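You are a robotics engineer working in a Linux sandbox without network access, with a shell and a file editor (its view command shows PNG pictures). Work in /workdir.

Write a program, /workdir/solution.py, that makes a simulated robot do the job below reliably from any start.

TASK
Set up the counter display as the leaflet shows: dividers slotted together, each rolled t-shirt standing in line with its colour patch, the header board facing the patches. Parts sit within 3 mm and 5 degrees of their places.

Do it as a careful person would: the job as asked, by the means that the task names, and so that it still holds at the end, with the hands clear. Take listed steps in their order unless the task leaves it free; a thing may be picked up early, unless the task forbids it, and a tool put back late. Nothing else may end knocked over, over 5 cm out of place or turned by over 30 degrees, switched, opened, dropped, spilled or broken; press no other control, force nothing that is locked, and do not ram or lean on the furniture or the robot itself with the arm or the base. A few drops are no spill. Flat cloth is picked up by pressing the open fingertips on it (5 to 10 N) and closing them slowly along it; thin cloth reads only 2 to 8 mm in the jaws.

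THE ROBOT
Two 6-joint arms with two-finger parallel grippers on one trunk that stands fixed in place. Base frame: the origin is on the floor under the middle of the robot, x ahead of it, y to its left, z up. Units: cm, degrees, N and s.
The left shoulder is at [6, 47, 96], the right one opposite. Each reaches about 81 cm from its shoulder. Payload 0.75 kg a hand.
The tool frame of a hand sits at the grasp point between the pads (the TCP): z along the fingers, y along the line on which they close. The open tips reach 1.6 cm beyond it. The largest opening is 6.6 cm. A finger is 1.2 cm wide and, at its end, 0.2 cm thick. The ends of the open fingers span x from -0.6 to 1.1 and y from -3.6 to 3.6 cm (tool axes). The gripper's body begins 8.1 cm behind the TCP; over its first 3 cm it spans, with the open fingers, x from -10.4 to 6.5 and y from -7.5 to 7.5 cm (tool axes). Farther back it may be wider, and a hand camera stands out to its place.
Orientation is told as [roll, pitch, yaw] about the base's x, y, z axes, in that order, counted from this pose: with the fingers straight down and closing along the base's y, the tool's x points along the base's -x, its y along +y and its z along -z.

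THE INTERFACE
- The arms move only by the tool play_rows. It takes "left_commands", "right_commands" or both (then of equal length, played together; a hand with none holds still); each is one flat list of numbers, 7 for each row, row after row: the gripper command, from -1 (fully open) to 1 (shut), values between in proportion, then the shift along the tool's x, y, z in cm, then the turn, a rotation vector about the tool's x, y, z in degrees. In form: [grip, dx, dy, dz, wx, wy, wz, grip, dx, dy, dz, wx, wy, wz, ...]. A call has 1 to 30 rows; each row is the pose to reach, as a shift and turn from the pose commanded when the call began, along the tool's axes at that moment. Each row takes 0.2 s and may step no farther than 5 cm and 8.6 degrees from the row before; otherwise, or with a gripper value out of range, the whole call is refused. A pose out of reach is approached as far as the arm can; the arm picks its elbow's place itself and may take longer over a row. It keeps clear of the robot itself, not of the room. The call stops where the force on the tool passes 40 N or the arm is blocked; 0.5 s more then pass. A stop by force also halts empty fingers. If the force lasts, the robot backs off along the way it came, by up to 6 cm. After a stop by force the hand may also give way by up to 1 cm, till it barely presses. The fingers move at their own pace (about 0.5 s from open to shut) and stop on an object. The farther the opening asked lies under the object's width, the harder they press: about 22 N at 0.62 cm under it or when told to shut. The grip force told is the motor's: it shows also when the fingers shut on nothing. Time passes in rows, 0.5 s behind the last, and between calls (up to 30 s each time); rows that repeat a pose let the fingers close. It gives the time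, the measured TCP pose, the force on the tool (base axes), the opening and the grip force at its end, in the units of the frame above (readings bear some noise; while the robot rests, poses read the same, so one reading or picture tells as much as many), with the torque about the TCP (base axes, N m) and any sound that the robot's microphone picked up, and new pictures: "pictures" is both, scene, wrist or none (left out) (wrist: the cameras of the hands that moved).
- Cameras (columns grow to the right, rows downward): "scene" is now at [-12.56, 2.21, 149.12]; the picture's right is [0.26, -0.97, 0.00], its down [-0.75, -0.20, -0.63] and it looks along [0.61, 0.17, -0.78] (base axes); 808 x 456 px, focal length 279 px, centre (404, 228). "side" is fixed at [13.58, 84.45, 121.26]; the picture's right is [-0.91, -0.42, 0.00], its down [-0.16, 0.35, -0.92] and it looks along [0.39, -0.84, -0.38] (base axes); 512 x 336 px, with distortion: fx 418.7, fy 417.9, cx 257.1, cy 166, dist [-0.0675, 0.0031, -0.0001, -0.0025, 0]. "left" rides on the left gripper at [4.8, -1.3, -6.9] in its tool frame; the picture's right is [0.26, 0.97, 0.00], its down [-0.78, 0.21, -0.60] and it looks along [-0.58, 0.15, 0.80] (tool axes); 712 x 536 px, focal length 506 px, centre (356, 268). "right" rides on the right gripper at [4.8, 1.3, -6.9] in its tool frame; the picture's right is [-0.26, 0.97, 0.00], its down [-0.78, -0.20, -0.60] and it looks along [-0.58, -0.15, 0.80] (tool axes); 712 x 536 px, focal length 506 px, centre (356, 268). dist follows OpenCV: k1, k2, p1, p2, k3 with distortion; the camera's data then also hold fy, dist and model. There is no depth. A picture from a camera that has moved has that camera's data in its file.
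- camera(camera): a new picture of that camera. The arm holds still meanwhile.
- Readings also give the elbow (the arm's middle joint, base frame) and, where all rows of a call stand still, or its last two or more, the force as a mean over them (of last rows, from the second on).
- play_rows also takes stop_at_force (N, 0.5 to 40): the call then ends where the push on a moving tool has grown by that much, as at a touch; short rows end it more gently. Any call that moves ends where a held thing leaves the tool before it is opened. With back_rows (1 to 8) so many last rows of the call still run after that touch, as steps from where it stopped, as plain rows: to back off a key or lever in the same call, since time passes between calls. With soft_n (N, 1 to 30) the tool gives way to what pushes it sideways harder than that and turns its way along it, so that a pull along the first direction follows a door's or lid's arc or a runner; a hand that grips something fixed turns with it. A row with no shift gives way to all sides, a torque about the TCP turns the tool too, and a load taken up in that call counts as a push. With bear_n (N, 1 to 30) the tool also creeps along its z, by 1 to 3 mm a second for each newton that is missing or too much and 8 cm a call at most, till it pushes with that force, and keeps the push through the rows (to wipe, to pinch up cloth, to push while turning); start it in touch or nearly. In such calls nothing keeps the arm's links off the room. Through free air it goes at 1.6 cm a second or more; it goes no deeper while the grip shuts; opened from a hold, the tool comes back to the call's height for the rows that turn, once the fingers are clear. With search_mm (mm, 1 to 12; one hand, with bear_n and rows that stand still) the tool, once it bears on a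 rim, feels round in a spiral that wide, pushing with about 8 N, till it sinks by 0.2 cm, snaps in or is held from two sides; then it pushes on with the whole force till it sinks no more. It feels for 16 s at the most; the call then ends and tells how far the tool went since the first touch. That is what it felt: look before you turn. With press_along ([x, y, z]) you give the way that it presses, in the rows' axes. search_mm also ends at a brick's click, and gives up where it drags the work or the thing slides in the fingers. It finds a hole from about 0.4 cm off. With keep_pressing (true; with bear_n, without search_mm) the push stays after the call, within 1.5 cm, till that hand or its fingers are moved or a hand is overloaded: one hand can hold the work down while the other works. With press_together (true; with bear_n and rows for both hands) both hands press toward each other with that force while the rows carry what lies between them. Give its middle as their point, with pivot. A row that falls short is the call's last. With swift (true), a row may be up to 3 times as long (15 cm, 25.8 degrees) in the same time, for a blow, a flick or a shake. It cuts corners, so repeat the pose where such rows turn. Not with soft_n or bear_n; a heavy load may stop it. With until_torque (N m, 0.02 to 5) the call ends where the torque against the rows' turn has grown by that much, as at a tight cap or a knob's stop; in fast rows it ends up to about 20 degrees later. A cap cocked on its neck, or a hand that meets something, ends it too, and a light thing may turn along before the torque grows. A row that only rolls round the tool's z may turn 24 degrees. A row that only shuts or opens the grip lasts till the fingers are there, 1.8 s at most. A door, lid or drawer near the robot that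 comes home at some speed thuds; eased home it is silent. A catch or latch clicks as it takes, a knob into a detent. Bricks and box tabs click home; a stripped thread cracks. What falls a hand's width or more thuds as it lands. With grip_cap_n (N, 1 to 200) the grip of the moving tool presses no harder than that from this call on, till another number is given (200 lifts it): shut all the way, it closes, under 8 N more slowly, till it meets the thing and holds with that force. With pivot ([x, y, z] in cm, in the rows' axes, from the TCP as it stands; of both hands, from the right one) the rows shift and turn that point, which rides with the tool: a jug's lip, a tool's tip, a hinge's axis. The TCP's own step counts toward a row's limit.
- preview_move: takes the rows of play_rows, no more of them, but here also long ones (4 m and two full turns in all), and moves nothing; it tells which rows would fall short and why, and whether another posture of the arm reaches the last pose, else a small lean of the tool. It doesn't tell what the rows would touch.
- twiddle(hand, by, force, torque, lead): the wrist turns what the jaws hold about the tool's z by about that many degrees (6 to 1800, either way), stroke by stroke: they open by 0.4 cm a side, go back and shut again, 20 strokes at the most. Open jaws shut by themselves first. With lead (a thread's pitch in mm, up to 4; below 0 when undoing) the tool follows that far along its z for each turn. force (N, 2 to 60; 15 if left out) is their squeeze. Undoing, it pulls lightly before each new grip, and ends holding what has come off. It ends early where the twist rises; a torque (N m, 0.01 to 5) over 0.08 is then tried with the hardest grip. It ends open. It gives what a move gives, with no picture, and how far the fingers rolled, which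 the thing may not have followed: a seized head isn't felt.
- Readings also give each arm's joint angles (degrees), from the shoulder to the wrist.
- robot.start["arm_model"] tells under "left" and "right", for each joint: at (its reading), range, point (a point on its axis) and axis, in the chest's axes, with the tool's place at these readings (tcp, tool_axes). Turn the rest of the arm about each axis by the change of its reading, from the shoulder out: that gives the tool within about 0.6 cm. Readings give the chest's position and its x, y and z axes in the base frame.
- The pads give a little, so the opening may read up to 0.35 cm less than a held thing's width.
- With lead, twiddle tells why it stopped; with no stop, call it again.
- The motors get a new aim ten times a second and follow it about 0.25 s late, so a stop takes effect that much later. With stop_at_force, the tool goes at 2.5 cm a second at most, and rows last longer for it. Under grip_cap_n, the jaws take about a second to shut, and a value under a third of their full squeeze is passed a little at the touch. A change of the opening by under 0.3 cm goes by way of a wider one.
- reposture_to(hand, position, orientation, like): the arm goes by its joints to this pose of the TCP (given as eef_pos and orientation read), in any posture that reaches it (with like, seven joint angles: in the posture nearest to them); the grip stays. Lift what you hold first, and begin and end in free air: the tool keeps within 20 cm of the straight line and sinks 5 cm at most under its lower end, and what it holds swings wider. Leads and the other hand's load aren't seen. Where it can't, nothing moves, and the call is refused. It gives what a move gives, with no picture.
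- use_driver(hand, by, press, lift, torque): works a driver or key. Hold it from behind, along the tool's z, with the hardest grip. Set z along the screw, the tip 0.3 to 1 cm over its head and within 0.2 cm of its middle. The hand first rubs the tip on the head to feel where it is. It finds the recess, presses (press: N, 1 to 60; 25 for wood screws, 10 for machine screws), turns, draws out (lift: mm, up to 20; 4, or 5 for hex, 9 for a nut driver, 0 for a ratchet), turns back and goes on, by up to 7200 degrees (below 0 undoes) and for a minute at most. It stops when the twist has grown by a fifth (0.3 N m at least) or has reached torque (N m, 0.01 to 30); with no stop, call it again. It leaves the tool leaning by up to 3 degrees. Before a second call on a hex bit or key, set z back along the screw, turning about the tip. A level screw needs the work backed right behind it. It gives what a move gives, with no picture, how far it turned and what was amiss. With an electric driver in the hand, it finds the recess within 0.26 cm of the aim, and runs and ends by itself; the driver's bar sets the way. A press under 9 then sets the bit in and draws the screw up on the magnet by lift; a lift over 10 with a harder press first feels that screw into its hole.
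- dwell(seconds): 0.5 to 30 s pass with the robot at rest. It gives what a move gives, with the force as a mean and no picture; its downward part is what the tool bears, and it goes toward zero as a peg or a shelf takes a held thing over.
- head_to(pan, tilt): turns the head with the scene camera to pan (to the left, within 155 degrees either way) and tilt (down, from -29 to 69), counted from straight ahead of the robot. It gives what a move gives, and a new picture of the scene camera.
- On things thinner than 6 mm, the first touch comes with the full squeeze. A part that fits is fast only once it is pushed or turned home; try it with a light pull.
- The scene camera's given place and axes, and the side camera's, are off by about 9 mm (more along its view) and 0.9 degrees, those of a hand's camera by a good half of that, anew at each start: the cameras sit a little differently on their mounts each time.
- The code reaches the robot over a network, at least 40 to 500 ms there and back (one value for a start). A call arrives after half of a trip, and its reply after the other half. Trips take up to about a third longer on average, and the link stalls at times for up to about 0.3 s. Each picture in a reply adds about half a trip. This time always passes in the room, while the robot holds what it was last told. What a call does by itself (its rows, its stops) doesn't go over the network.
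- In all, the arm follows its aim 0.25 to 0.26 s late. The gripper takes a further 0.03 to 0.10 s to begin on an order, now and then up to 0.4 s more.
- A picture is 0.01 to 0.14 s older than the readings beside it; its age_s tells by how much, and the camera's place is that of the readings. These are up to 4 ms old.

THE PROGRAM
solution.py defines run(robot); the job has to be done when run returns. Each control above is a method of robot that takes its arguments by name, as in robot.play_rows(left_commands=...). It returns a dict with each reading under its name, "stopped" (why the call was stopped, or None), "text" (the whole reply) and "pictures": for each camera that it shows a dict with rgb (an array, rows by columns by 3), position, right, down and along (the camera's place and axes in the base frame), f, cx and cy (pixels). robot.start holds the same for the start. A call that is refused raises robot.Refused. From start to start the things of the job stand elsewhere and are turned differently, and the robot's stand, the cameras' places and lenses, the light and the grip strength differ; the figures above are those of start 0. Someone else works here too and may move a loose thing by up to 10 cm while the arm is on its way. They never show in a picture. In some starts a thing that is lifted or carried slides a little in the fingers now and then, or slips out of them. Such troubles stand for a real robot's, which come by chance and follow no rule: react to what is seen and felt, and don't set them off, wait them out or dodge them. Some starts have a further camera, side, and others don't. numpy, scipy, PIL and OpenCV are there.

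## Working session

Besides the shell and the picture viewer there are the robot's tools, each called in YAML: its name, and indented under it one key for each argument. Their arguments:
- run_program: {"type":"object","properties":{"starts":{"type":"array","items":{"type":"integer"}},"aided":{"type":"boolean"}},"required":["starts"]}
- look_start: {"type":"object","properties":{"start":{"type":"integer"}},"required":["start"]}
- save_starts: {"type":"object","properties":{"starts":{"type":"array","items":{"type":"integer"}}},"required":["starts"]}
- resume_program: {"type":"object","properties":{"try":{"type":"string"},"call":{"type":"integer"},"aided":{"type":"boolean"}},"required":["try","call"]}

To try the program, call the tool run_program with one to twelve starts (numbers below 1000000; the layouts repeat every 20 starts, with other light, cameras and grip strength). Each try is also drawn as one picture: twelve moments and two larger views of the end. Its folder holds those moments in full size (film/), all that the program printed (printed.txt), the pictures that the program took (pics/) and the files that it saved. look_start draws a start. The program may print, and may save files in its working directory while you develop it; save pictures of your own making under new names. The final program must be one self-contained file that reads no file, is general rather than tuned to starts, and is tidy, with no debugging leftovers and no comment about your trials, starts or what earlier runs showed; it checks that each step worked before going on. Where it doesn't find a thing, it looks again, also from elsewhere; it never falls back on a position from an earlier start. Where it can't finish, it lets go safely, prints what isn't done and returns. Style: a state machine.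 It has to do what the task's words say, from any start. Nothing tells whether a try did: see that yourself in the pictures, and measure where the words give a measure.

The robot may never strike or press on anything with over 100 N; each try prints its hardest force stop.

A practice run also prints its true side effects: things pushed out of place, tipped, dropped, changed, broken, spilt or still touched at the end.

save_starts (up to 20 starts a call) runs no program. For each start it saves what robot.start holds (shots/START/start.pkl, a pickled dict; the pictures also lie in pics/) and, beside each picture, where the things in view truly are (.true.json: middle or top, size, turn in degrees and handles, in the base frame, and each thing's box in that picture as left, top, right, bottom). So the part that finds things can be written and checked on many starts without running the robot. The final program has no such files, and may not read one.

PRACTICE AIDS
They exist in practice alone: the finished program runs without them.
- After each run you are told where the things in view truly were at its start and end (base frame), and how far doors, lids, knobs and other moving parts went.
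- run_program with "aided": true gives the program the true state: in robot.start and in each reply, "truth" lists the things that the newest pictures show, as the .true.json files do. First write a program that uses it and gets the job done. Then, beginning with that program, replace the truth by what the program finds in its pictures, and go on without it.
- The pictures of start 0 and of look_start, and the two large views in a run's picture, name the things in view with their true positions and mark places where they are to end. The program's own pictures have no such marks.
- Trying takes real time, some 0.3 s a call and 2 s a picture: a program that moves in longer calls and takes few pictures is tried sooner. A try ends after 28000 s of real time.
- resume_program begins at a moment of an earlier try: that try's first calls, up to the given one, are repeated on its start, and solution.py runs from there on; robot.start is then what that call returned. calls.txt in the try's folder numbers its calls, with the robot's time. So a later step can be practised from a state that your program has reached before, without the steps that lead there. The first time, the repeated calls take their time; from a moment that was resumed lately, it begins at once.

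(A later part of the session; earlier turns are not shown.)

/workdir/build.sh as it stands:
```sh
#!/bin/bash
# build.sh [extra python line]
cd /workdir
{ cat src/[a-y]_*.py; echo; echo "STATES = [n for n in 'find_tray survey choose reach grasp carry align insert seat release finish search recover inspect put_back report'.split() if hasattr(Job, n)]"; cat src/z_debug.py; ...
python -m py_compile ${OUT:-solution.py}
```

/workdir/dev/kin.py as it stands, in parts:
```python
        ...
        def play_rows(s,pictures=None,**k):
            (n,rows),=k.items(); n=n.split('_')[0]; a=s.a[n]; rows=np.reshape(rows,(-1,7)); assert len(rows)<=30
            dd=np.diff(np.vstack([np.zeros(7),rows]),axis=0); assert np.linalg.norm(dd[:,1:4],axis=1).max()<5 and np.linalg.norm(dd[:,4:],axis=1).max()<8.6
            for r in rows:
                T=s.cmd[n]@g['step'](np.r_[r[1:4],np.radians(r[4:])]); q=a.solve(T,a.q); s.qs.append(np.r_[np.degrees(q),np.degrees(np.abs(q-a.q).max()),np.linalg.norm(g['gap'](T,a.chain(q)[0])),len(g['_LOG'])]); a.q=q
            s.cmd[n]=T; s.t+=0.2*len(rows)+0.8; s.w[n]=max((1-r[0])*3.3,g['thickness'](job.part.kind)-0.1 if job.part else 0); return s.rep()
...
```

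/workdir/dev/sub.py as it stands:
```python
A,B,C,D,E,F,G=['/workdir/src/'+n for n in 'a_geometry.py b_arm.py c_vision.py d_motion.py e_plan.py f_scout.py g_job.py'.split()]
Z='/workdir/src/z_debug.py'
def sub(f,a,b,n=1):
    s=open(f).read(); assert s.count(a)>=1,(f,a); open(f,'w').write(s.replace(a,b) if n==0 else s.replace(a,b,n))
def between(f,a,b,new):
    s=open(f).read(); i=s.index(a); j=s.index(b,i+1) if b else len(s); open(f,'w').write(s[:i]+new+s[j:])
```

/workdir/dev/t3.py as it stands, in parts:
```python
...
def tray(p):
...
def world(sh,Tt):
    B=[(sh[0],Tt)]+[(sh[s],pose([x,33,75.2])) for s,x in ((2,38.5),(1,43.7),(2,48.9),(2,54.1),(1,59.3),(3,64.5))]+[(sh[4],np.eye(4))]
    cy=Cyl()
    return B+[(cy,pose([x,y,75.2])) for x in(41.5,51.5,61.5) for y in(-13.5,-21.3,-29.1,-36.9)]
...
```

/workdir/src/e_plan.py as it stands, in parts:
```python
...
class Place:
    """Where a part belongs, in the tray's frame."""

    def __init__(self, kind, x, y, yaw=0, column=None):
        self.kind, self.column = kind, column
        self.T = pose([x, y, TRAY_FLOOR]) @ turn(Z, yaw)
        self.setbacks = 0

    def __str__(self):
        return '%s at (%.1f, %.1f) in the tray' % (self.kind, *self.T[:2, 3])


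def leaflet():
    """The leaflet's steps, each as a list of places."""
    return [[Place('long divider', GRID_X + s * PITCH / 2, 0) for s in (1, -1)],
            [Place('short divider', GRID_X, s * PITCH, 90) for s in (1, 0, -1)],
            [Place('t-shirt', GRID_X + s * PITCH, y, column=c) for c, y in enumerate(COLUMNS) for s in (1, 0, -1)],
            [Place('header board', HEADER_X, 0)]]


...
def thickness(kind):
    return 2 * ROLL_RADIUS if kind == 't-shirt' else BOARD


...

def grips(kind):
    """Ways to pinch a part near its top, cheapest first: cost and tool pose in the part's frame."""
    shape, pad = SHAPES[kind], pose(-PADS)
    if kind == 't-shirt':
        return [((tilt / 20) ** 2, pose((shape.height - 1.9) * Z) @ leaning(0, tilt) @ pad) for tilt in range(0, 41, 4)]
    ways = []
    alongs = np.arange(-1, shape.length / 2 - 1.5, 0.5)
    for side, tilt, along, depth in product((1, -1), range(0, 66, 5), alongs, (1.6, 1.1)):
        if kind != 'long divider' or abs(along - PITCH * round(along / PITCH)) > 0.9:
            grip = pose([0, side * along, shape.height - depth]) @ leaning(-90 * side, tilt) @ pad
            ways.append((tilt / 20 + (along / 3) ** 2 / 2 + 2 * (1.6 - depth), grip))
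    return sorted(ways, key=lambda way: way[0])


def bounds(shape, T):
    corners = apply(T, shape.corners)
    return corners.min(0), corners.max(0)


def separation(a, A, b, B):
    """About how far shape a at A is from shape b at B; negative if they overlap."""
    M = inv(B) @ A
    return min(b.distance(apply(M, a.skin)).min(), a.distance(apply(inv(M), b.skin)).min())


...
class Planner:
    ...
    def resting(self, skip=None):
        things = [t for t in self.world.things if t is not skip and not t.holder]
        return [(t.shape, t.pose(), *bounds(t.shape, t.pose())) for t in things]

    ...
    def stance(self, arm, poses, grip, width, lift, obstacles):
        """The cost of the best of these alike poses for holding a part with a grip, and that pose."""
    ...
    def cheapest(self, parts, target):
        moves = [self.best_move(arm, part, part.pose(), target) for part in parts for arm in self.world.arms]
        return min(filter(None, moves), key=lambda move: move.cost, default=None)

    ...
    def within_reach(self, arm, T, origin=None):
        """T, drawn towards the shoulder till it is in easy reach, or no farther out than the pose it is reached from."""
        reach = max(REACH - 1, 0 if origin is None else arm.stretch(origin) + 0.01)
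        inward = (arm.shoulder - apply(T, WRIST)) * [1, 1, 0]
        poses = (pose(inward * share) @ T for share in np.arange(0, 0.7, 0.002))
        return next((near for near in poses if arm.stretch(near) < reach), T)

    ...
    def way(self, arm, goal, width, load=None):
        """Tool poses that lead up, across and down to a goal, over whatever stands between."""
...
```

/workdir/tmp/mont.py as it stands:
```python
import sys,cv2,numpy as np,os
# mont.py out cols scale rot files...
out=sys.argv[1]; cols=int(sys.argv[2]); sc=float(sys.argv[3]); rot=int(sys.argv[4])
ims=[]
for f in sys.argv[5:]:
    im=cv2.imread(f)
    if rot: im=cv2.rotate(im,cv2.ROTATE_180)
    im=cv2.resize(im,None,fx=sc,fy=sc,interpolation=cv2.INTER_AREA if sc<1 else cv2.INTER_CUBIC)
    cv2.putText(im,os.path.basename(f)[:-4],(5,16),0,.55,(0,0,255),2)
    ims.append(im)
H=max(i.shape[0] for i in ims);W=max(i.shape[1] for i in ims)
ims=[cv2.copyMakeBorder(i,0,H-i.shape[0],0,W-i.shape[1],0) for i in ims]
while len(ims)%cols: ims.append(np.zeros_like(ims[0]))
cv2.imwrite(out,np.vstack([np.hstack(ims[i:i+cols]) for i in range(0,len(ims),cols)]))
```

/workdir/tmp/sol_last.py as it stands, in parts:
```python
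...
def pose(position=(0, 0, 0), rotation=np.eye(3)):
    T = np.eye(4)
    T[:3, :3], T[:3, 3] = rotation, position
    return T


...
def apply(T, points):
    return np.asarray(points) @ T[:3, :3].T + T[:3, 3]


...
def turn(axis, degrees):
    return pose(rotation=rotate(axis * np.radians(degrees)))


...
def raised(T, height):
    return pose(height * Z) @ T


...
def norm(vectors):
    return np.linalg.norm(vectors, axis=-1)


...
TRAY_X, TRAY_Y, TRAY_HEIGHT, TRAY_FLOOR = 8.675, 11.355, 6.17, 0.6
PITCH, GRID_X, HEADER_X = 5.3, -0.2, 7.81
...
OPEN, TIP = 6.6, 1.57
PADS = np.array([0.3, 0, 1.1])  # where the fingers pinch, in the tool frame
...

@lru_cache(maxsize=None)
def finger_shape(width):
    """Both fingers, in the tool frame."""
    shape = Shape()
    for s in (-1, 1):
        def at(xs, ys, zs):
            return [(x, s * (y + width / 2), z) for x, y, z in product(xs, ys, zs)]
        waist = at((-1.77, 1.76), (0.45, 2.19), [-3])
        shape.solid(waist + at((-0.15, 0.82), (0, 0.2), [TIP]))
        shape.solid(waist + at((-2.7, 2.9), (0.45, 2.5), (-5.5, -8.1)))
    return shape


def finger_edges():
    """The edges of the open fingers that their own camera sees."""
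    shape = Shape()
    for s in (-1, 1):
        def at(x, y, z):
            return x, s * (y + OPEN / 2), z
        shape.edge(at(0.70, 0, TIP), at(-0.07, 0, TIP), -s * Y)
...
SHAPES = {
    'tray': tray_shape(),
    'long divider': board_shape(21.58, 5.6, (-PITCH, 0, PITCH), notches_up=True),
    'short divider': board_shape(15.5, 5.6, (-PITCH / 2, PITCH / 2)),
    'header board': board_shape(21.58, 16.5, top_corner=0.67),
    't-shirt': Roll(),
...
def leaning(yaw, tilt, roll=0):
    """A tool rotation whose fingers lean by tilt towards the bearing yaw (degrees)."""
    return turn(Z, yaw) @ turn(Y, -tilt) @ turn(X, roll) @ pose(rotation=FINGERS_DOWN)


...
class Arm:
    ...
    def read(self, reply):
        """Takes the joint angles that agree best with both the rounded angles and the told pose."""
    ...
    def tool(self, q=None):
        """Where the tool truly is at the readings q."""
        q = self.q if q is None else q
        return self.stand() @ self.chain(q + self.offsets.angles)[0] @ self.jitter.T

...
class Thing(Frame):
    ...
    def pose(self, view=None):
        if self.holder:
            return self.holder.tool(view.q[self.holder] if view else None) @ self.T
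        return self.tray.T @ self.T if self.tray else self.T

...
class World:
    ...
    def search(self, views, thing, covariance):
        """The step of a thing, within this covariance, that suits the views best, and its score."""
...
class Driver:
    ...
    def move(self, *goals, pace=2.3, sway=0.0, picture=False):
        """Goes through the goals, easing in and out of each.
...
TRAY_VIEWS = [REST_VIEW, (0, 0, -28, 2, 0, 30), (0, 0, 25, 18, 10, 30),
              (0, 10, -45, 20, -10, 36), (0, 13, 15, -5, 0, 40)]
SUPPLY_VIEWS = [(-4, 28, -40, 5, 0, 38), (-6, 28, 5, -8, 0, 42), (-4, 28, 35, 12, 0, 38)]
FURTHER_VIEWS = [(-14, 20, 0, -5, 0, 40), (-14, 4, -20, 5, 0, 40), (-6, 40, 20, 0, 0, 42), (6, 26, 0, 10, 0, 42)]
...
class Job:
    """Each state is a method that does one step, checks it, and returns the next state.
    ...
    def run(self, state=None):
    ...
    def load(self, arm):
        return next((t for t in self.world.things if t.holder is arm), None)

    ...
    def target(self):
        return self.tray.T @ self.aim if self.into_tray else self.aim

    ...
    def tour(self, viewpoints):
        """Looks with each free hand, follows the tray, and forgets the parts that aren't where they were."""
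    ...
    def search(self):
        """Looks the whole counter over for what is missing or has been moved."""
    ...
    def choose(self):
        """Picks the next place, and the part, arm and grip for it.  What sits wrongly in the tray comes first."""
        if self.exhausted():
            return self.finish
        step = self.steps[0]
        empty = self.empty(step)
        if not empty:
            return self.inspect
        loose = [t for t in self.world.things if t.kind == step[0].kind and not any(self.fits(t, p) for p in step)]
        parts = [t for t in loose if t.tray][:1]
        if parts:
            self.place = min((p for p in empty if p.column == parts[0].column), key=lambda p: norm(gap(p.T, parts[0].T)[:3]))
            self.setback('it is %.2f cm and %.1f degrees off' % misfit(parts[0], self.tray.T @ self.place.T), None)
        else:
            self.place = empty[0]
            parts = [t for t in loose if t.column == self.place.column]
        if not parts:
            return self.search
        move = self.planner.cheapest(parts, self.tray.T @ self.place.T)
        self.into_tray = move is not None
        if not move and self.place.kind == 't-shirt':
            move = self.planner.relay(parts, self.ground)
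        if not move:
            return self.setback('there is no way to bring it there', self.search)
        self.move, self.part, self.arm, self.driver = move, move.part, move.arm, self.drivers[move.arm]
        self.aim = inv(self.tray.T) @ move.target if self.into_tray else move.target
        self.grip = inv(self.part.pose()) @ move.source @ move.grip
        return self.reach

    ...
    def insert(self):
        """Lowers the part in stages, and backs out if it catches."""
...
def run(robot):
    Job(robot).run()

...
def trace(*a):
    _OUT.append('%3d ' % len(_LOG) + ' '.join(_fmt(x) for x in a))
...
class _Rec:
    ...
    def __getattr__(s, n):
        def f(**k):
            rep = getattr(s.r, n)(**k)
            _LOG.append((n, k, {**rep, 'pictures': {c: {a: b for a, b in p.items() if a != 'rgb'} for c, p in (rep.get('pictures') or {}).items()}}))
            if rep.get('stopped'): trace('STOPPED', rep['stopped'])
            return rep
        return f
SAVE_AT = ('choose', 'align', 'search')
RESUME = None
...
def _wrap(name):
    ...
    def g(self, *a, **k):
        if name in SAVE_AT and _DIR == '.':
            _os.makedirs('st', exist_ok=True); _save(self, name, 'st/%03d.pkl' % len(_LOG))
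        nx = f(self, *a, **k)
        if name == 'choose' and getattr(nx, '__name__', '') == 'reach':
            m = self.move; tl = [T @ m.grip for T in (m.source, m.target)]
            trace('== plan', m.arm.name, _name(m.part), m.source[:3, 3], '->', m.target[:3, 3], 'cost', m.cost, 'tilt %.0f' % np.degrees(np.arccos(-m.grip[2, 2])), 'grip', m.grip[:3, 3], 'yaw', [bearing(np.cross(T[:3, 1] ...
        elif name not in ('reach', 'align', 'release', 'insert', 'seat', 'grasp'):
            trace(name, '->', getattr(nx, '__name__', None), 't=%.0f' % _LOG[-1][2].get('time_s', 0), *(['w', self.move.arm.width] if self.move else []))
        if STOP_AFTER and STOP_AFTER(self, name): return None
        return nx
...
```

View /workdir/runs/010_start44/film.png

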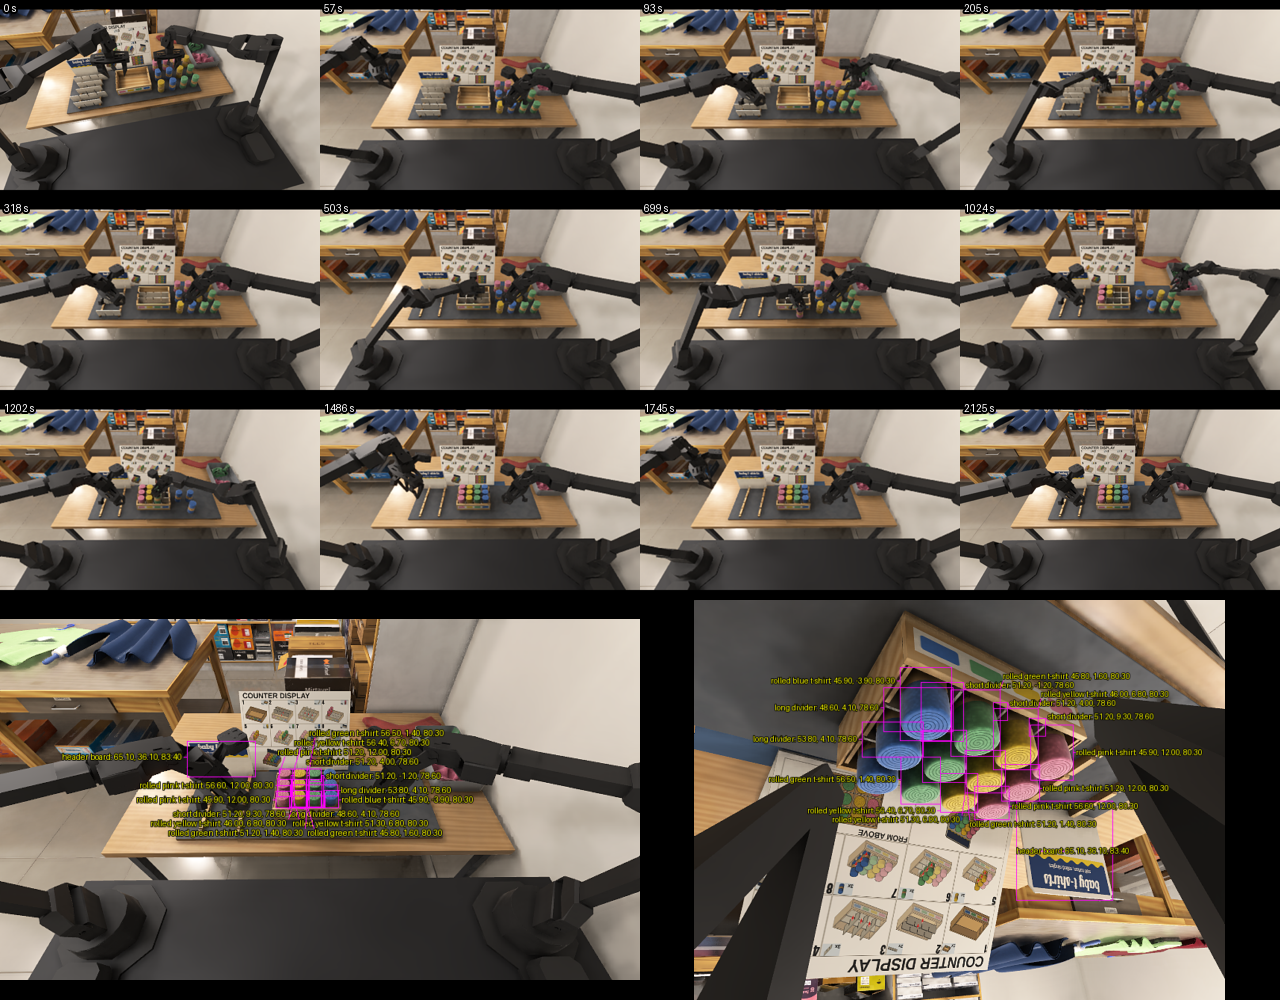

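```bash
cd /workdir; python - <<'EOF'
import pickle,numpy as np
np.set_printoptions(precision=2,suppress=True,linewidth=200)
for s,c,h in ((37,390,'right'),(44,418,'left')):
    st,log=pickle.load(open(f'runs/010_start{s}/log.pkl','rb'))
    for n,k,r in log[c-3:c+2]:
        rows=np.reshape(k.get(h+'_commands',[0]*7),(-1,7))
        print(n,r['time_s'],r[h+'_eef_pos'],r[h+'_width'],r[h+'_grip_force'],r.get('stopped'),[l for l in r['text'].split('\n') if 'sound' in l.lower() or 'thud' in l], np.linalg.norm(rows[:,1:4],axis=1))
    print()
EOF
python tmp/mont.py tmp/m.png 2 0.9 0 runs/010_start44/ov/{426,432,450,456}.jpg
```

```text
play_rows 1373.8 [51.2, -13.89, 83.41] 4.27 31.5 None [] [0. 0. 0.]
play_rows 1376.5 [51.07, -13.94, 85.6] 4.27 30.9 None [] [1.17 1.79 2.54 3.16 3.42 3.42 3.42 3.42 2.56]
play_rows 1378.9 [50.97, -13.67, 94.95] 0.0 24.1 stopped in row 8 (right hand): the held thing left the tool; the commanded pose is now the measured one [] [ 1.09  2.47  4.37  6.44  8.33  9.72 10.26  8.77  8.8   8.93  9.24  9.76 10.44 11.15 11.92 12.62 13.17 13.54 13.67 13.41 13.11 12.96 12.96 12.96 12.96 13.78]
reposture_to 1380.0 [50.95, -13.75, 94.92] 0.0 24.4 None [] [0.]
play_rows 1381.8 [51.0, -13.65, 94.97] 6.59 0.0 None [] [0. 0. 0.]

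play_rows 1430.5 [64.97, 37.68, 91.74] 0.22 20.8 None [] [0. 0. 0.]
play_rows 1433.0 [64.79, 37.81, 93.93] 0.22 21.5 None [] [1.38 1.99 2.72 3.31 3.56 3.56 3.56 3.56 2.63]
play_rows 1434.7 [64.15, 37.74, 97.8] 0.0 16.1 stopped in row 5 (left hand): the held thing left the tool; the commanded pose is now the measured one [] [ 1.02  2.43  4.34  6.48  8.55  9.94 10.48 10.28 10.45 10.91 11.8  13.19 15.03 17.23 19.64 21.55 24.02 26.29 28.25 29.77 30.76 31.12 30.98 30.88 30.82 30.82 30.82 30.82 30.72]
reposture_to 1435.6 [64.17, 37.71, 97.81] 0.0 16.3 None [] [0.]
play_rows 1442.1 [29.2, 19.82, 102.27] 0.0 16.7 None [] [ 1.28  2.66  4.32  5.91  6.49  6.29  6.48  6.98  7.94  9.39 11.3  13.57 16.11 18.84 21.67 24.54 27.37 30.1  32.78 35.01 36.9  38.33 39.27 39.6  39.6  39.6  39.6  39.35]
```

View /workdir/tmp/m.png

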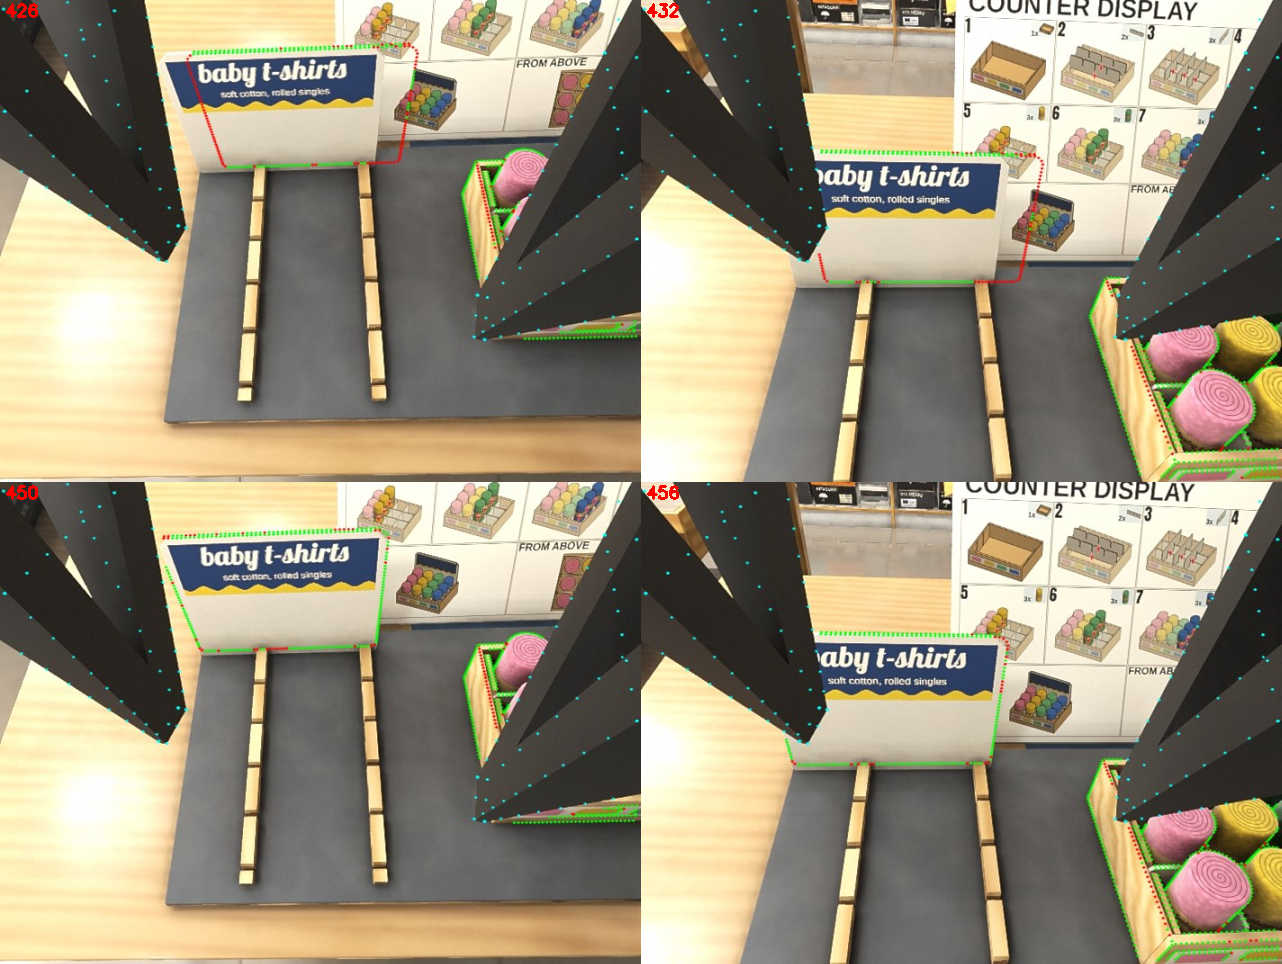

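```bash
cd /workdir; cat > dev/slides.py <<'EOF'
import re,glob,sys,numpy as np
np.set_printoptions(precision=2,suppress=True)
for f in sorted(glob.glob('runs/'+sys.argv[1]+'/trace.txt')):
    L=open(f).read().split('\n'); out=[]; n=0
    for i,l in enumerate(L):
        if '== plan' in l: plan=l; n+=1
        if 'SETBACK' in l: out.append('   '+l[:130])
        if ' look ' in l and '*' in l:
            v=re.findall(r'\[([^\]]*)\]',l)
            if v:
                d=np.array(v[-1].split(),float)
                if np.linalg.norm(d[:3])>0.3 or np.linalg.norm(d[3:])>2: out.append(f"   {l[:4]} tilt {plan.split('tilt ')[1].split()[0]} {re.search(r'\S+\*\S+',l).group()} {d} prev: {L[i-1][4:20]}")
    print(f[5:-10],n,'moves'); print('\n'.join(out))
EOF
python dev/slides.py '010_*' | uniq -f1; grep -A60 "== plan left he" runs/010_start41/trace.txt | cut -c1-200 | head -56
```

```text
010_start36 21 moves
   403 SETBACK t-shirt at (-5.5, -7.9) in the tray it is 0.24 cm and 0.2 degrees off
010_start37 22 moves
   221 SETBACK t-shirt at (5.1, 7.9) in the tray it is 0.24 cm and 0.6 degrees off
   358  tilt 32 t-2*:0.77/57 [ 0.19  0.    0.27 -0.   -0.22  0.01] prev:   settle [-0.09 
   391 SETBACK t-shirt at (5.1, -7.9) in the tray stopped in row 8 (right hand): the held thing left the tool; the commanded pose is 
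010_start38 20 moves

010_start39 20 moves
   134  tilt 25 sh*:0.84/91 [ 0.97 -0.    0.4   0.01  9.11  0.21] prev: carry -> align t
   251  tilt 36 t-1*:0.99/88 [-0.27  0.04 -0.17 -0.01 -0.67  0.01] prev: carry -> align t
   364  tilt 28 t-3*:0.94/85 [-0.14 -0.02  0.31 -0.1  -0.5   0.06] prev: carry -> align t
010_start41 21 moves
   338 SETBACK t-shirt at (-0.2, -2.6) in the tray it is 0.24 cm and 0.1 degrees off
   445 SETBACK header board at (7.8, 0.0) in the tray the part catches on its way in
   451  tilt 65 he*:0.92/110 [ 0.28 -0.04 -0.19  0.1   1.15 -0.11] prev:   settle [0.02 0
   452 SETBACK header board at (7.8, 0.0) in the tray the part catches on its way in
010_start42 20 moves
    53  tilt 45 lo*:0.88/205 [ 2.13 -0.01  1.03 -0.08  5.    0.02] prev: carry -> align t
010_start43 21 moves
   265 SETBACK t-shirt at (5.1, 2.6) in the tray it is 0.28 cm and 0.4 degrees off
010_start44 20 moves
    86  tilt 10 sh*:0.84/157 [ 0.12 -0.01  0.7  -0.17  0.36  0.21] prev: carry -> align t
   419 SETBACK header board at (7.8, 0.0) in the tray stopped in row 5 (left hand): the held thing left the tool; the commanded pose 
   445 SETBACK header board at (7.8, 0.0) in the tray there is no way to bring it there
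433 == plan left he [64.24 32.98 75.08] -> [58.82 3.98 75.71] cost 8.71 tilt 65 grip [-0.00 4.37 15.64] yaw [-90.35 -90.20] str [59.28 57.13] q 64 35 65 94; 56 50 70 65;
434  look 434 l cam 0.03 tr:0.86/108 sh:0.60/15 sh:0.29/14 he:0.92/131 [-0.01 0.02 -0.01 0.02 0.00 0.23] 1.0s
435   settle [0.09 0.03 -0.17 0.24 0.00 0.34] [0.00 0.00 0.18 -0.18 -0.43 -0.03] [1.00 1.00 -1.00 1.00 -1.00 1.00]
438 carry -> align t=1534 w 0.22
439  look 439 r cam 0.00 tr:0.93/551 he*:0.92/186 [-0.05 -0.01 0.03 0.27 0.09 0.10] 0.6s
440  look 440 l cam 0.00 he*:0.88/32 [0.02 0.00 -0.03 -0.04 -0.00 -0.13] 0.3s
441   settle [-0.04 -0.09 0.30 -0.19 -0.25 -0.16] [0.06 -0.10 -0.27 0.06 0.13 0.02] [-1.00 1.00 1.00 1.00 -1.00 -1.00]
442   settle [0.03 -0.02 -0.07 0.06 0.18 0.27] [0.04 -0.01 0.13 -0.03 -0.25 0.21] [1.00 -1.00 -1.00 1.00 1.00 0.50]
444  look 444 r cam 0.00 tr:0.92/540 he*:0.92/110 [0.23 -0.06 -0.18 0.10 1.26 -0.20] 0.7s
444 down 4.67 True lag 0.90 part [0.17 -0.11 0.85 0.04 -0.26 0.16] tray [51.05 4.03 75.11] -0.23 w 0.22
445 SETBACK header board at (7.8, 0.0) in the tray the part catches on its way in
446 carry -> align t=1561 w 0.22
447  look 447 r cam 0.00 tr:0.93/553 he*:0.84/188 [-0.12 0.01 -0.05 0.13 -0.12 0.16] 0.7s
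448  look 448 l cam 0.01 he*:0.94/34 [0.02 0.04 -0.04 -0.18 0.04 0.02] 0.3s
449   settle [0.02 0.03 0.03 -0.07 -0.02 0.18] [-0.02 -0.17 0.30 0.12 -0.20 -0.11] [1.00 1.00 1.00 1.00 -1.00 -1.00]
451  look 451 r cam 0.00 tr:0.91/541 he*:0.92/110 [0.28 -0.04 -0.19 0.10 1.15 -0.11] 0.5s
451 down 4.67 True lag 0.93 part [0.24 -0.08 0.86 0.13 -0.36 0.19] tray [51.04 4.04 75.11] -0.23 w 0.22
452 SETBACK header board at (7.8, 0.0) in the tray the part catches on its way in
453 carry -> align t=1584 w 0.22
454  look 454 r cam 0.00 tr:0.93/553 he*:0.92/182 [-0.05 0.05 -0.02 -0.10 -0.04 0.17] 0.5s
455  look 455 l cam 0.00 he*:0.91/33 [0.00 0.01 -0.01 -0.02 0.01 0.02] 0.2s
456   settle [-0.02 0.01 0.11 -0.06 0.19 -0.06] [-0.02 -0.01 -0.16 0.00 0.21 0.29] [-1.00 1.00 1.00 1.00 -1.00 -1.00]
458  look 458 r cam 0.00 tr:0.91/541 he*:0.90/106 [0.04 0.02 0.01 -0.04 0.01 0.03] 0.6s
458 down 4.67 True lag -0.03 part [0.08 0.04 -0.06 0.08 -0.15 -0.06] tray [51.02 4.04 75.11] -0.26 w 0.22
460  look 460 r cam 0.00 tr:0.91/541 he*:0.96/98 [0.03 -0.03 0.01 0.09 -0.05 -0.07] 0.6s
460 down 3.17 True lag -0.09 part [0.00 0.03 -0.10 0.05 -0.05 -0.17] tray [51.02 4.04 75.11] -0.27 w 0.22
462  look 462 r cam 0.00 tr:0.92/541 he*:0.93/94 [0.02 0.01 -0.06 0.07 0.27 0.06] 0.6s
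462 down 1.50 True lag 0.09 part [0.02 0.08 0.04 0.24 -0.16 -0.12] tray [51.02 4.05 75.11] -0.24 w 0.22
464  look 464 r cam 0.00 tr:0.92/542 he*:0.98/88 [0.00 -0.03 0.10 -0.02 -0.34 -0.16] 0.7s
464 down -0.05 True lag 0.11 part [-0.11 -0.06 0.05 -0.27 0.22 -0.16] tray [51.02 4.04 75.11] -0.26 w 0.22
464 seat [-0.11 -0.06 -0.00] 0.06
464 seat [-0.11 -0.06 -0.00] 0.06
464 seat [-0.11 -0.06 -0.00] 0.06
464 seat [-0.11 -0.06 -0.00] 0.06
468  look 468 r cam 0.00 tr:0.92/542 he:0.94/124 [-0.02 -0.01 -0.10 0.09 0.30 -0.15] 0.6s
468  look 467 l cam 0.02 he:0.97/118 [0.05 -0.00 0.01 0.25 -0.18 0.46] 0.3s
468 placed header board [True True] [0.13 0.37] [-0.09 -0.07 -0.09 0.07 0.33 0.15]
468 choose -> inspect t=1624 w 2.63
471  look 471 l cam 0.00 tr:0.92/563 0.8s
472  look 472 l cam 0.01 tr:0.97/167 0.8s
473  look 473 l cam 0.00 tr:0.96/411 sh:0.60/35 0.8s
475  look 475 r cam 0.00 tr:0.94/537 0.7s
476  look 476 r cam 0.03 tr:0.93/309 0.9s
477  look 477 r cam 0.01 tr:0.98/436 0.7s
478 check header board [58.69 3.90 75.58] 0.87 824
478 inspected [[0.14 0.73]]
478 inspect -> finish t=1674 w 6.61
478 finish -> report t=1674 w 6.61
478 report -> None t=1674 w 6.61
478 end tr [50.97 4.01 75.11] -0.21
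478 end lo [53.43 4.05 75.69] -0.20
478 end lo [48.15 3.99 75.67] -0.21
478 end sh [50.77 -1.30 75.67] 89.51
478 end sh [50.75 3.97 75.67] 89.76
478 end he [58.69 3.90 75.58] -0.02
478 end sh [50.77 9.33 75.67] -90.31
```

```bash
cd /workdir; cat > dev/trayshift.py <<'EOF'
import re,glob,sys,numpy as np
np.set_printoptions(precision=2,suppress=True)
for f in sorted(glob.glob('runs/'+sys.argv[1]+'/trace.txt')):
    last=None; out=[]; lags={}
    for l in open(f):
        if '== plan' in l: k=l.split()[4]
        if ' down ' in l:
            m=re.search(r'down (\S+) \S+ lag (\S+) .*tray \[(\S+) (\S+) \S+\] (\S+)',l); v=np.array(m.groups()[2:],float)
            if last is not None and (np.linalg.norm((v-last)[:2])>0.035 or abs(v[2]-last[2])>0.1): out.append(f"{l[:3]} {k} h={m[1]} {v-last}")
            if float(m[2])>0.35: out.append(f"{l[:3]} {k} h={m[1]} LAG {m[2]}")
            last=v
    print(f[5:-10],'; '.join(out))
EOF
python dev/trayshift.py '010_*'; grep -vE "found" runs/010_start43/trace.txt | awk '($1>=33 && $1<=68)' | cut -c1-170
```

```text
010_start36 173 t-0 h=-0.10 [0.01 0.   0.12]; 238 t-0 h=4.37 [0.01 0.   0.15]; 256 t-1 h=4.37 [-0.03  0.   -0.17]; 276 t-1 h=4.37 [0.   0.   0.12]; 443 he h=4.67 [-0.04 -0.02 -0.15]
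010_start37  42 lo h=-0.05 LAG 0.53; 265 t-0 h=4.37 [0.02 0.   0.12]; 283 t-1 h=4.37 [-0.02  0.   -0.14]; 324 t-1 h=-0.10 LAG 0.37; 431 t-3 h=-0.10 LAG 0.47; 491 he h=4.67 [-0.04  0.02 -0.1 ]; 495 he h=1.50 LAG 0.37
010_start38 437 he h=-0.05 LAG 0.43
010_start39 311 t-2 h=-0.10 LAG 0.40; 437 he h=-0.05 [-0.03 -0.02  0.  ]
010_start41 236 t-0 h=4.37 [ 0.02 -0.01  0.12]; 254 t-1 h=4.37 [-0.03  0.01 -0.14]; 444 he h=4.67 LAG 0.90; 451 he h=4.67 LAG 0.93
010_start42 246 t-0 h=4.37 [0.03 0.   0.12]; 263 t-1 h=4.37 [-0.02  0.   -0.12]
010_start43  38 lo h=3.17 [-0.06  0.06  0.17]
010_start44  41 lo h=1.50 [-0.05  0.02  0.05]; 238 t-0 h=4.37 [-0.02 -0.01  0.15]; 255 t-1 h=4.37 [-0.01  0.01 -0.11]
 33  look 33 l cam 0.03 tr:0.93/189 lo*:0.94/49 [0.07 0.01 0.04 0.25 0.00 -0.09] 0.3s
 34   settle [0.03 -0.03 0.07 -0.14 -0.12 0.29] [0.02 -0.22 0.33 0.04 -0.40 0.15] [1.00 1.00 1.00 -1.00 -1.00 -1.00]
 36  look 36 r cam 0.01 tr:0.96/667 lo*:0.92/186 sh:0.61/49 [-0.02 0.02 -0.01 -0.20 0.03 0.01] 0.5s
 36 down 4.67 True lag -0.24 part [-0.05 0.09 -0.29 0.30 -0.00 0.13] tray [52.16 4.62 74.93] 0.57 w 0.18
 38  look 38 r cam 0.01 tr:0.97/723 lo*:0.92/170 sh:0.59/49 [-0.06 0.06 0.00 0.00 -0.00 0.18] [-0.01 0.01 0.02 -0.15 -0.11 -0.10] 0.6s
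 38 down 3.17 True lag -0.27 part [-0.04 0.06 -0.30 0.09 0.14 0.07] tray [52.10 4.68 74.93] 0.74 w 0.18
 40  look 40 r cam 0.00 tr:0.97/726 lo*:0.92/159 [0.00 0.01 -0.01 -0.07 0.02 0.04] 0.6s
 40 down 1.50 True lag -0.07 part [0.06 -0.02 -0.09 -0.02 -0.14 0.08] tray [52.10 4.68 74.93] 0.76 w 0.18
 42  look 42 r cam 0.00 tr:0.97/727 lo*:0.92/146 [0.02 0.02 -0.00 -0.16 0.03 0.04] 0.6s
 42 down -0.05 True lag 0.27 part [0.08 -0.07 0.21 0.06 -0.29 0.13] tray [52.10 4.68 74.93] 0.76 w 0.18
 42 seat [0.08 -0.07 0.00] 0.22
 42 seat [0.08 -0.07 0.00] 0.22
 42 seat [0.08 -0.07 0.00] 0.22
 42 seat [0.08 -0.07 0.00] 0.22
 46  look 46 r cam 0.00 tr:0.98/803 lo:0.85/183 sh:0.61/59 [-0.00 -0.04 -0.12 -0.12 -0.92 -0.10] 0.5s
 46  look 45 l cam 0.01 tr:0.88/241 lo:0.98/127 [-0.03 0.03 -0.04 0.04 1.04 -0.00] 0.5s
 46 placed long divider [True True] [0.09 0.18] [0.04 -0.08 0.00 -0.02 -0.18 0.02]
 46 == plan left lo [59.73 33.72 74.89] -> [49.26 4.64 75.53] cost 12.01 tilt 45 grip [-0.00 7.57 5.49] yaw [-89.43 -89.24] str [53.78 47.53] q 53 66 46 75; 41 88 61 46;
 48  look 48 l cam 0.06 tr:0.91/185 lo:0.90/195 [0.00 -0.03 0.00 0.02 0.22 0.02] 0.5s
 49   settle [-0.18 -0.00 -0.11 -0.12 0.18 0.13] [-0.05 -0.19 0.67 0.17 -0.22 -0.20] [1.00 1.00 1.00 1.00 -1.00 -1.00]
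 50   settle [0.04 0.05 0.21 -0.00 -0.13 -0.08] [-0.05 -0.17 -0.11 -0.05 0.20 0.02] [-1.00 -1.00 1.00 1.00 -1.00 -1.00]
 53 carry -> align t=263 w 0.18
 54  look 54 r cam 0.00 tr:0.96/728 lo*:0.87/207 lo:0.43/56 [-0.02 -0.03 -0.01 -0.12 0.04 -0.14] 0.8s
 55  look 55 l cam 0.01 tr:0.83/282 lo*:0.95/62 [0.01 0.03 0.02 0.18 -0.12 -0.01] 0.5s
 56   settle [0.02 -0.08 -0.01 -0.23 -0.25 -0.02] [0.04 0.02 0.10 0.42 -0.23 -0.51] [-1.00 1.00 1.00 1.00 -1.00 -1.00]
 58  look 58 r cam 0.00 tr:0.97/748 lo*:0.90/197 sh:0.38/26 sh:0.61/49 [0.03 0.00 -0.03 -0.07 0.16 0.01] 0.9s
 58 down 4.67 True lag -0.04 part [0.02 0.07 -0.12 0.42 0.01 0.26] tray [52.10 4.68 74.93] 0.76 w 0.18
 60  look 60 r cam 0.00 tr:0.97/755 lo*:0.90/186 sh:0.44/16 [0.04 0.01 -0.01 -0.07 -0.08 0.16] 0.8s
 60 down 3.17 True lag 0.00 part [-0.03 0.10 -0.04 -0.16 -0.15 -0.07] tray [52.09 4.68 74.93] 0.78 w 0.18
 62  look 62 r cam 0.00 tr:0.96/750 lo*:0.88/173 [-0.01 -0.01 -0.01 0.12 0.04 0.01] 0.5s
 62 down 1.50 True lag 0.10 part [0.07 -0.06 0.06 -0.01 -0.23 -0.03] tray [52.11 4.67 74.93] 0.71 w 0.18
 64  look 64 r cam 0.00 tr:0.95/742 lo*:0.76/164 [0.03 0.04 0.01 -0.26 0.08 0.09] 0.5s
 64 down -0.05 True lag 0.19 part [0.01 0.11 0.13 0.03 -0.33 -0.02] tray [52.09 4.69 74.93] 0.78 w 0.18
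 64 seat [0.01 0.11 0.00] 0.14
 64 seat [0.01 0.11 0.00] 0.14
 64 seat [0.01 0.11 0.00] 0.14
 64 seat [0.01 0.11 0.00] 0.14
 68  look 68 r cam 0.00 tr:0.96/778 lo:0.86/167 sh:0.49/41 [-0.08 -0.04 -0.08 -0.14 0.50 -0.04] 0.7s
 68  look 67 l cam 0.01 tr:0.96/369 lo:0.91/137 [0.00 0.02 -0.02 0.17 0.17 0.18] 0.5s
 68 placed long divider [True True] [0.11 0.37] [-0.07 0.10 -0.02 0.05 0.34 0.12]
 68 choose -> inspect t=300 w 2.58
```

```bash
cd /workdir; python - <<'EOF'
import sys; sys.path.insert(0,'dev')
from sub import *
sub(E,'''    """Where a part belongs, in the tray's frame."""

    def __init__(self, kind, x, y, yaw=0, column=None):
        self.kind, self.column = kind, column
        self.T = pose([x, y, TRAY_FLOOR]) @ turn(Z, yaw)
''','''    """Where a part belongs, in the tray's frame.  lead_in is how far ahead of that the middle of its opening lies."""

    def __init__(self, kind, x, y, yaw=0, column=None, lead_in=0.0):
        self.kind, self.column = kind, column
        self.T = pose([x, y, TRAY_FLOOR]) @ turn(Z, yaw)
        self.aim = pose(lead_in * X) @ self.T
''')
sub(E,"Place('header board', HEADER_X, 0)","Place('header board', HEADER_X, 0, lead_in=-0.12)")
sub(G,"self.planner.cheapest(parts, self.tray.T @ self.place.T)","self.planner.cheapest(parts, self.tray.T @ self.place.aim)")
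between(E,'def grips(kind):','def bounds(','''@lru_cache(maxsize=None)
def grips(kind):
    """Ways to pinch a part near its top, cheapest first: cost and tool pose in the part's frame.

    Deep ones cost less, since they still hold after a slide."""
    shape, ways = SHAPES[kind], []
    if kind == 't-shirt':
        for tilt, depth in product(range(0, 41, 4), (2.7, 1.9)):
            ways.append(((tilt / 20) ** 2 + 2.7 - depth, pose((shape.height - depth) * Z) @ leaning(0, tilt)))
    else:
        alongs = np.arange(-1, shape.length / 2 - 1.5, 0.5)
        for side, tilt, along, depth in product((1, -1), range(0, 66, 5), alongs, (2.6, 2.1, 1.6, 1.1)):
            if kind != 'long divider' or abs(along - PITCH * round(along / PITCH)) > 0.9:
                grip = pose([0, side * along, shape.height - depth]) @ leaning(-90 * side, tilt)
                ways.append((tilt / 20 + (along / 3) ** 2 / 2 + 2 * (2.6 - depth) ** 2, grip))
    return sorted(((cost, grip @ pose(-PADS)) for cost, grip in ways), key=lambda way: way[0])


''')
sub(Z,'''            rep = getattr(s.r, n)(**k)
''','''            if n == 'play_rows' and _ARMED: rep = _drop(s.r, k)
            else: rep = getattr(s.r, n)(**k)
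''')
sub(Z,'SAVE_AT = ','''_ARMED = []
DROP = None
def _drop(r, k):
    key = [n for n in k if n.endswith('_commands')][0]; rows = np.reshape(k[key], (-1, 7)); row = min(_ARMED.pop(), len(rows) - 4)
    rows = rows[:row + 3].copy(); rows[row:, 0] = 1 - 2 * (thickness(JOB.part.kind) + 0.35) / OPEN
    trace('DROP at row', row, rows[row, 1:4]); r.play_rows(**{key: rows.ravel().tolist()})
    rep = dict(r.play_rows(**{key: [1, 0, 0, 0, 0, 0, 0] * 3})); rep['stopped'] = 'dropped on purpose'
    return rep
SAVE_AT = ''')
sub(Z,"        nx = f(self, *a, **k)\n","        if name == 'carry' and DROP:\n            row = DROP(self)\n            if row is not None: _ARMED.append(row)\n        nx = f(self, *a, **k)\n")
EOF
python dev/kin.py 010_start44 | cut -c1-190
cat > tmp/droptest.py <<'EOF'
_rng = np.random.default_rng()
DROP = lambda job: int(_rng.integers(0, 5) if _rng.random() < 0.7 else _rng.integers(5, 14))
_n = [0]
def _recover(self):
    self.world.things.remove(self.part); self.part.holder = None
    self.driver.grip(OPEN); _n[0] += 1
    self.driver.move(raised(self.planner.within_reach(self.arm, raised(self.arm.tool(), 5)), 0))
    print(self.part.kind, self.move.source[:2, 3].round(), [l for l in _OUT if 'DROP' in l][-1][4:])
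    self.steps[0].remove(self.place)
    if len(self.steps) == 2 and len(self.steps[0]) < 6 or not self.steps[0]: self.steps.pop(0)
    if self.steps: return self.choose
    self.tour(TRAY_VIEWS[:3] + SUPPLY_VIEWS + FURTHER_VIEWS)
    return None
Job.recover = _recover
Job.setback = lambda self, why, state: (trace('SETBACK', why), setattr(self.place, 'setbacks', self.place.setbacks + 2), state)[2]
EOF
./build.sh "$(cat tmp/droptest.py)"
```

```text
  0 == plan left lo [43.81 33.12 75.22] -> [54.04 4.11 75.83] cost 3.72 tilt 25 grip [-0.00 -2.69 4.12] yaw [-89.96 -89.96] str [38.34 57.99] q 26 113 38 46; 60 45 25 64;
 22 == plan left lo [59.44 33.13 75.21] -> [48.74 4.11 75.83] cost 15.75 tilt 45 grip [-0.00 7.57 5.49] yaw [-89.97 -89.96] str [54.31 48.09] q 54 64 48 77; 42 87 62 48;
 53 == plan left sh [38.59 33.10 75.27] -> [51.39 9.41 75.83] cost 2.14 tilt 10 grip [0.00 0.60 4.14] yaw [-90.04 0.04] str [34.95 57.21] q 19 121 17 38; 56 50 -6 68;
 75 == plan left sh [49.02 33.12 75.22] -> [51.39 4.11 75.83] cost 3.66 tilt 15 grip [0.00 4.49 4.14] yaw [-89.92 0.04] str [43.65 56.20] q 31 100 21 50; 54 55 -12 63;
 98 == plan left sh [54.24 33.12 75.21] -> [51.40 -1.19 75.83] cost 5.96 tilt 25 grip [-0.00 4.19 4.12] yaw [-90.08 0.04] str [48.57 58.56] q 40 85 32 58; 62 41 -22 65;
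131 == plan right t-0 [61.63 -29.01 75.27] -> [38.50 0.00 75.23] cost 0.26 tilt 8 grip [0.14 0.00 7.43] yaw [40.00 60.00] str [56.44 54.93] q 51 54 1 68; 47 61 -1 64;
146 == plan left t-0 [38.50 -0.00 75.13] -> [56.69 12.06 75.83] cost 1.96 tilt 16 grip [-0.01 0.00 8.24] yaw [-50.00 -29.96] str [52.31 56.90] q 41 72 -1 52; 51 52 -0 62;
163 == plan right t-0 [61.60 -21.19 75.23] -> [38.50 0.00 75.23] cost 0.59 tilt 12 grip [0.06 0.00 7.44] yaw [30.00 60.00] str [57.70 53.46] q 55 47 -1 67; 44 67 -0 57;
179 == plan left t-0 [38.50 -0.00 75.13] -> [51.39 12.06 75.83] cost 1.16 tilt 8 grip [0.14 0.00 8.23] yaw [-50.00 -29.96] str [55.24 55.58] q 47 60 0 66; 47 59 -0 68;
196 == plan right t-0 [61.60 -13.38 75.25] -> [46.09 12.05 75.83] cost 7.55 tilt 40 grip [-0.48 0.00 8.14] yaw [70.00 50.04] str [55.35 58.25] q 52 59 38 47; 60 43 -9 38;
213 == plan left t-1 [41.61 -13.41 75.25] -> [56.69 6.76 75.83] cost 5.87 tilt 36 grip [-0.40 0.00 8.17] yaw [-60.00 -79.96] str [58.27 56.74] q 59 43 2 43; 54 53 35 55;
230 == plan right t-1 [61.63 -36.80 75.24] -> [51.39 6.76 75.83] cost 6.45 tilt 40 grip [-0.48 0.00 8.14] yaw [60.00 50.04] str [49.13 57.15] q 40 83 47 48; 56 50 -1 34;
249 == plan right t-1 [51.63 -28.98 75.26] -> [46.09 6.75 75.83] cost 4.65 tilt 32 grip [-0.33 0.00 8.19] yaw [70.00 40.04] str [42.83 56.73] q 28 101 41 42; 53 52 -14 44;
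266 == plan right t-2 [51.63 -36.80 75.27] -> [56.70 1.46 75.83] cost 6.19 tilt 40 grip [-0.48 0.00 8.14] yaw [60.00 50.04] str [39.13 57.02] q 25 111 59 40; 56 51 7 34;
283 == plan right t-2 [41.62 -36.78 75.24] -> [51.40 1.46 75.83] cost 4.29 tilt 32 grip [-0.33 0.00 8.19] yaw [70.00 40.04] str [32.25 55.82] q 14 127 49 40; 51 57 -8 41;
300 == plan right t-2 [41.62 -29.00 75.25] -> [46.10 1.45 75.83] cost 3.23 tilt 24 grip [-0.17 0.00 8.23] yaw [80.00 50.04] str [36.10 54.98] q 17 118 33 40; 47 61 -2 48;
316 == plan right t-3 [51.59 -13.40 75.26] -> [56.70 -3.84 75.83] cost 3.99 tilt 32 grip [-0.33 0.00 8.19] yaw [0.00 50.04] str [48.64 56.09] q 37 84 -37 40; 52 56 7 42;
332 == plan right t-3 [51.62 -21.19 75.25] -> [51.40 -3.84 75.83] cost 2.82 tilt 24 grip [-0.17 0.00 8.23] yaw [60.00 50.04] str [45.89 54.79] q 31 93 20 39; 47 62 2 48;
348 == plan right t-3 [41.62 -21.20 75.28] -> [46.10 -3.85 75.83] cost 3.01 tilt 20 grip [-0.09 0.00 8.24] yaw [80.00 50.04] str [39.87 52.47] q 21 109 23 40; 41 71 -0 48;
373 == plan left he [64.62 33.14 75.22] -> [59.28 4.11 75.83] cost 9.77 tilt 60 grip [-0.00 4.80 14.71] yaw [-90.13 -89.96] str [59.80 57.77] q 65 30 61 95; 57 47 64 66;
runs/010_start44 left 0 moves 20 t 1123 cpu 184 
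 min [ -15.  -14.   27.  -37.   25. -114.] at [373. 373. 376. 317. 266.  24.] 
 max [ 62.   65.4 127.1  64.2 106.9  67.4  12.8   0. ] at [398. 374. 284. 390. 373. 317. 266. 179.]
```

```bash
cd /workdir; cat > dev/v4.py <<'EOF'
import sys,glob,time; sys.path.insert(0,'/workdir/dev')
from replay import *
g=load(); globals().update({k:v for k,v in g.items() if not k.startswith('__')})
for f in sorted(glob.glob('runs/010_start44/st/*.pkl')):
    job,state=g['_load'](f,None)
    if state=='choose' and sum(bool(t.tray) for t in job.world.things)==1: break
part=[t for t in job.world.things if t.kind=='long divider' and not t.tray][0]
pl=job.planner; arm=job.arms[0]; target=job.tray.T@job.places[1].T; obst=pl.resting(part); rows=[]
turns=[np.eye(4),turn(Z,180)]
for cost,grip in grips(part.kind):
    p=apply(grip,PADS)
    if p[1]<3: continue
    a,_=pl.stance(arm,[part.pose()@t for t in turns],grip,2.6,2.7,obst)
    if a==np.inf: continue
    b,_=pl.stance(arm,[target@t for t in turns],grip,1.1,7,obst)
    rows.append((cost+a+b,cost,a,b,np.degrees(np.arccos(-grip[2,2])),p[1],5.6-p[2],separation(arm.body,grip,part.shape,np.eye(4))))
print(np.array(sorted(rows)[:14]))
import cProfile,pstats
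job,state=g['_load'](sorted(glob.glob('runs/010_start44/st/*.pkl'))[14],None); print(state)
for p,q in zip(job.places,sum(leaflet(),[])): p.aim=q.aim
cProfile.run('job.choose()','tmp/prof'); pstats.Stats('tmp/prof').sort_stats('cumtime').print_stats(14)
EOF
python dev/v4.py | cut -c1-150
```

```text
[[15.56  9.47  2.29  3.8  45.    7.    1.1   3.07]
 [16.48  9.35  2.12  5.02 50.    6.5   1.1   2.86]
 [16.54  6.6   5.77  4.17 45.    6.5   1.6   2.57]
 [16.87  9.1   5.76  2.02 45.    6.5   1.1   2.57]
 [16.99  9.62  3.72  3.64 40.    7.5   1.1   3.23]
 [18.23  9.81  4.46  3.96 35.    8.    1.1   3.64]
 [  inf  4.6   5.8    inf 45.    6.5   2.6   2.53]
 [  inf  4.85  1.99   inf 50.    6.5   2.6   2.44]
 [  inf  4.97  2.46   inf 45.    7.    2.6   2.88]
 [  inf  5.1   1.41   inf 55.    6.5   2.6   2.39]
 [  inf  5.1   5.78   inf 45.    6.5   2.1   2.57]
 [  inf  5.12  4.     inf 40.    7.5   2.6   3.11]
 [  inf  5.22  1.42   inf 50.    7.    2.6   2.83]
 [  inf  5.31  4.46   inf 35.    8.    2.6   3.34]]
choose
Wed Dec 23 22:16:36 2026    tmp/prof

         2858461 function calls (2858443 primitive calls) in 5.378 seconds

   Ordered by: cumulative time
   List reduced from 186 to 14 due to restriction <14>

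   ncalls  tottime  percall  cumtime  percall filename:lineno(function)
        1    0.000    0.000    5.378    5.378 {built-in method builtins.exec}
        1    0.000    0.000    5.378    5.378 <string>:1(<module>)
        1    0.000    0.000    5.378    5.378 /workdir/tmp/sol_last.py:1743(g)
        1    0.000    0.000    5.372    5.372 /workdir/tmp/sol_last.py:1477(choose)
        1    0.000    0.000    5.370    5.370 /workdir/tmp/sol_last.py:1127(cheapest)
        6    0.002    0.000    5.370    0.895 /workdir/tmp/sol_last.py:1110(best_move)
      160    0.055    0.000    5.354    0.033 /workdir/tmp/sol_last.py:1090(stance)
      828    0.018    0.000    4.157    0.005 /workdir/tmp/sol_last.py:429(strain)
      830    0.007    0.000    3.776    0.005 /workdir/tmp/sol_last.py:421(angles)
      830    0.148    0.000    3.748    0.005 /workdir/tmp/sol_last.py:402(solve)
     7118    0.553    0.000    1.545    0.000 /workdir/tmp/sol_last.py:393(chain)
     7118    0.406    0.000    1.352    0.000 /workdir/tmp/sol_last.py:50(gap)
      371    0.068    0.000    0.645    0.002 /workdir/tmp/sol_last.py:1067(room)
```

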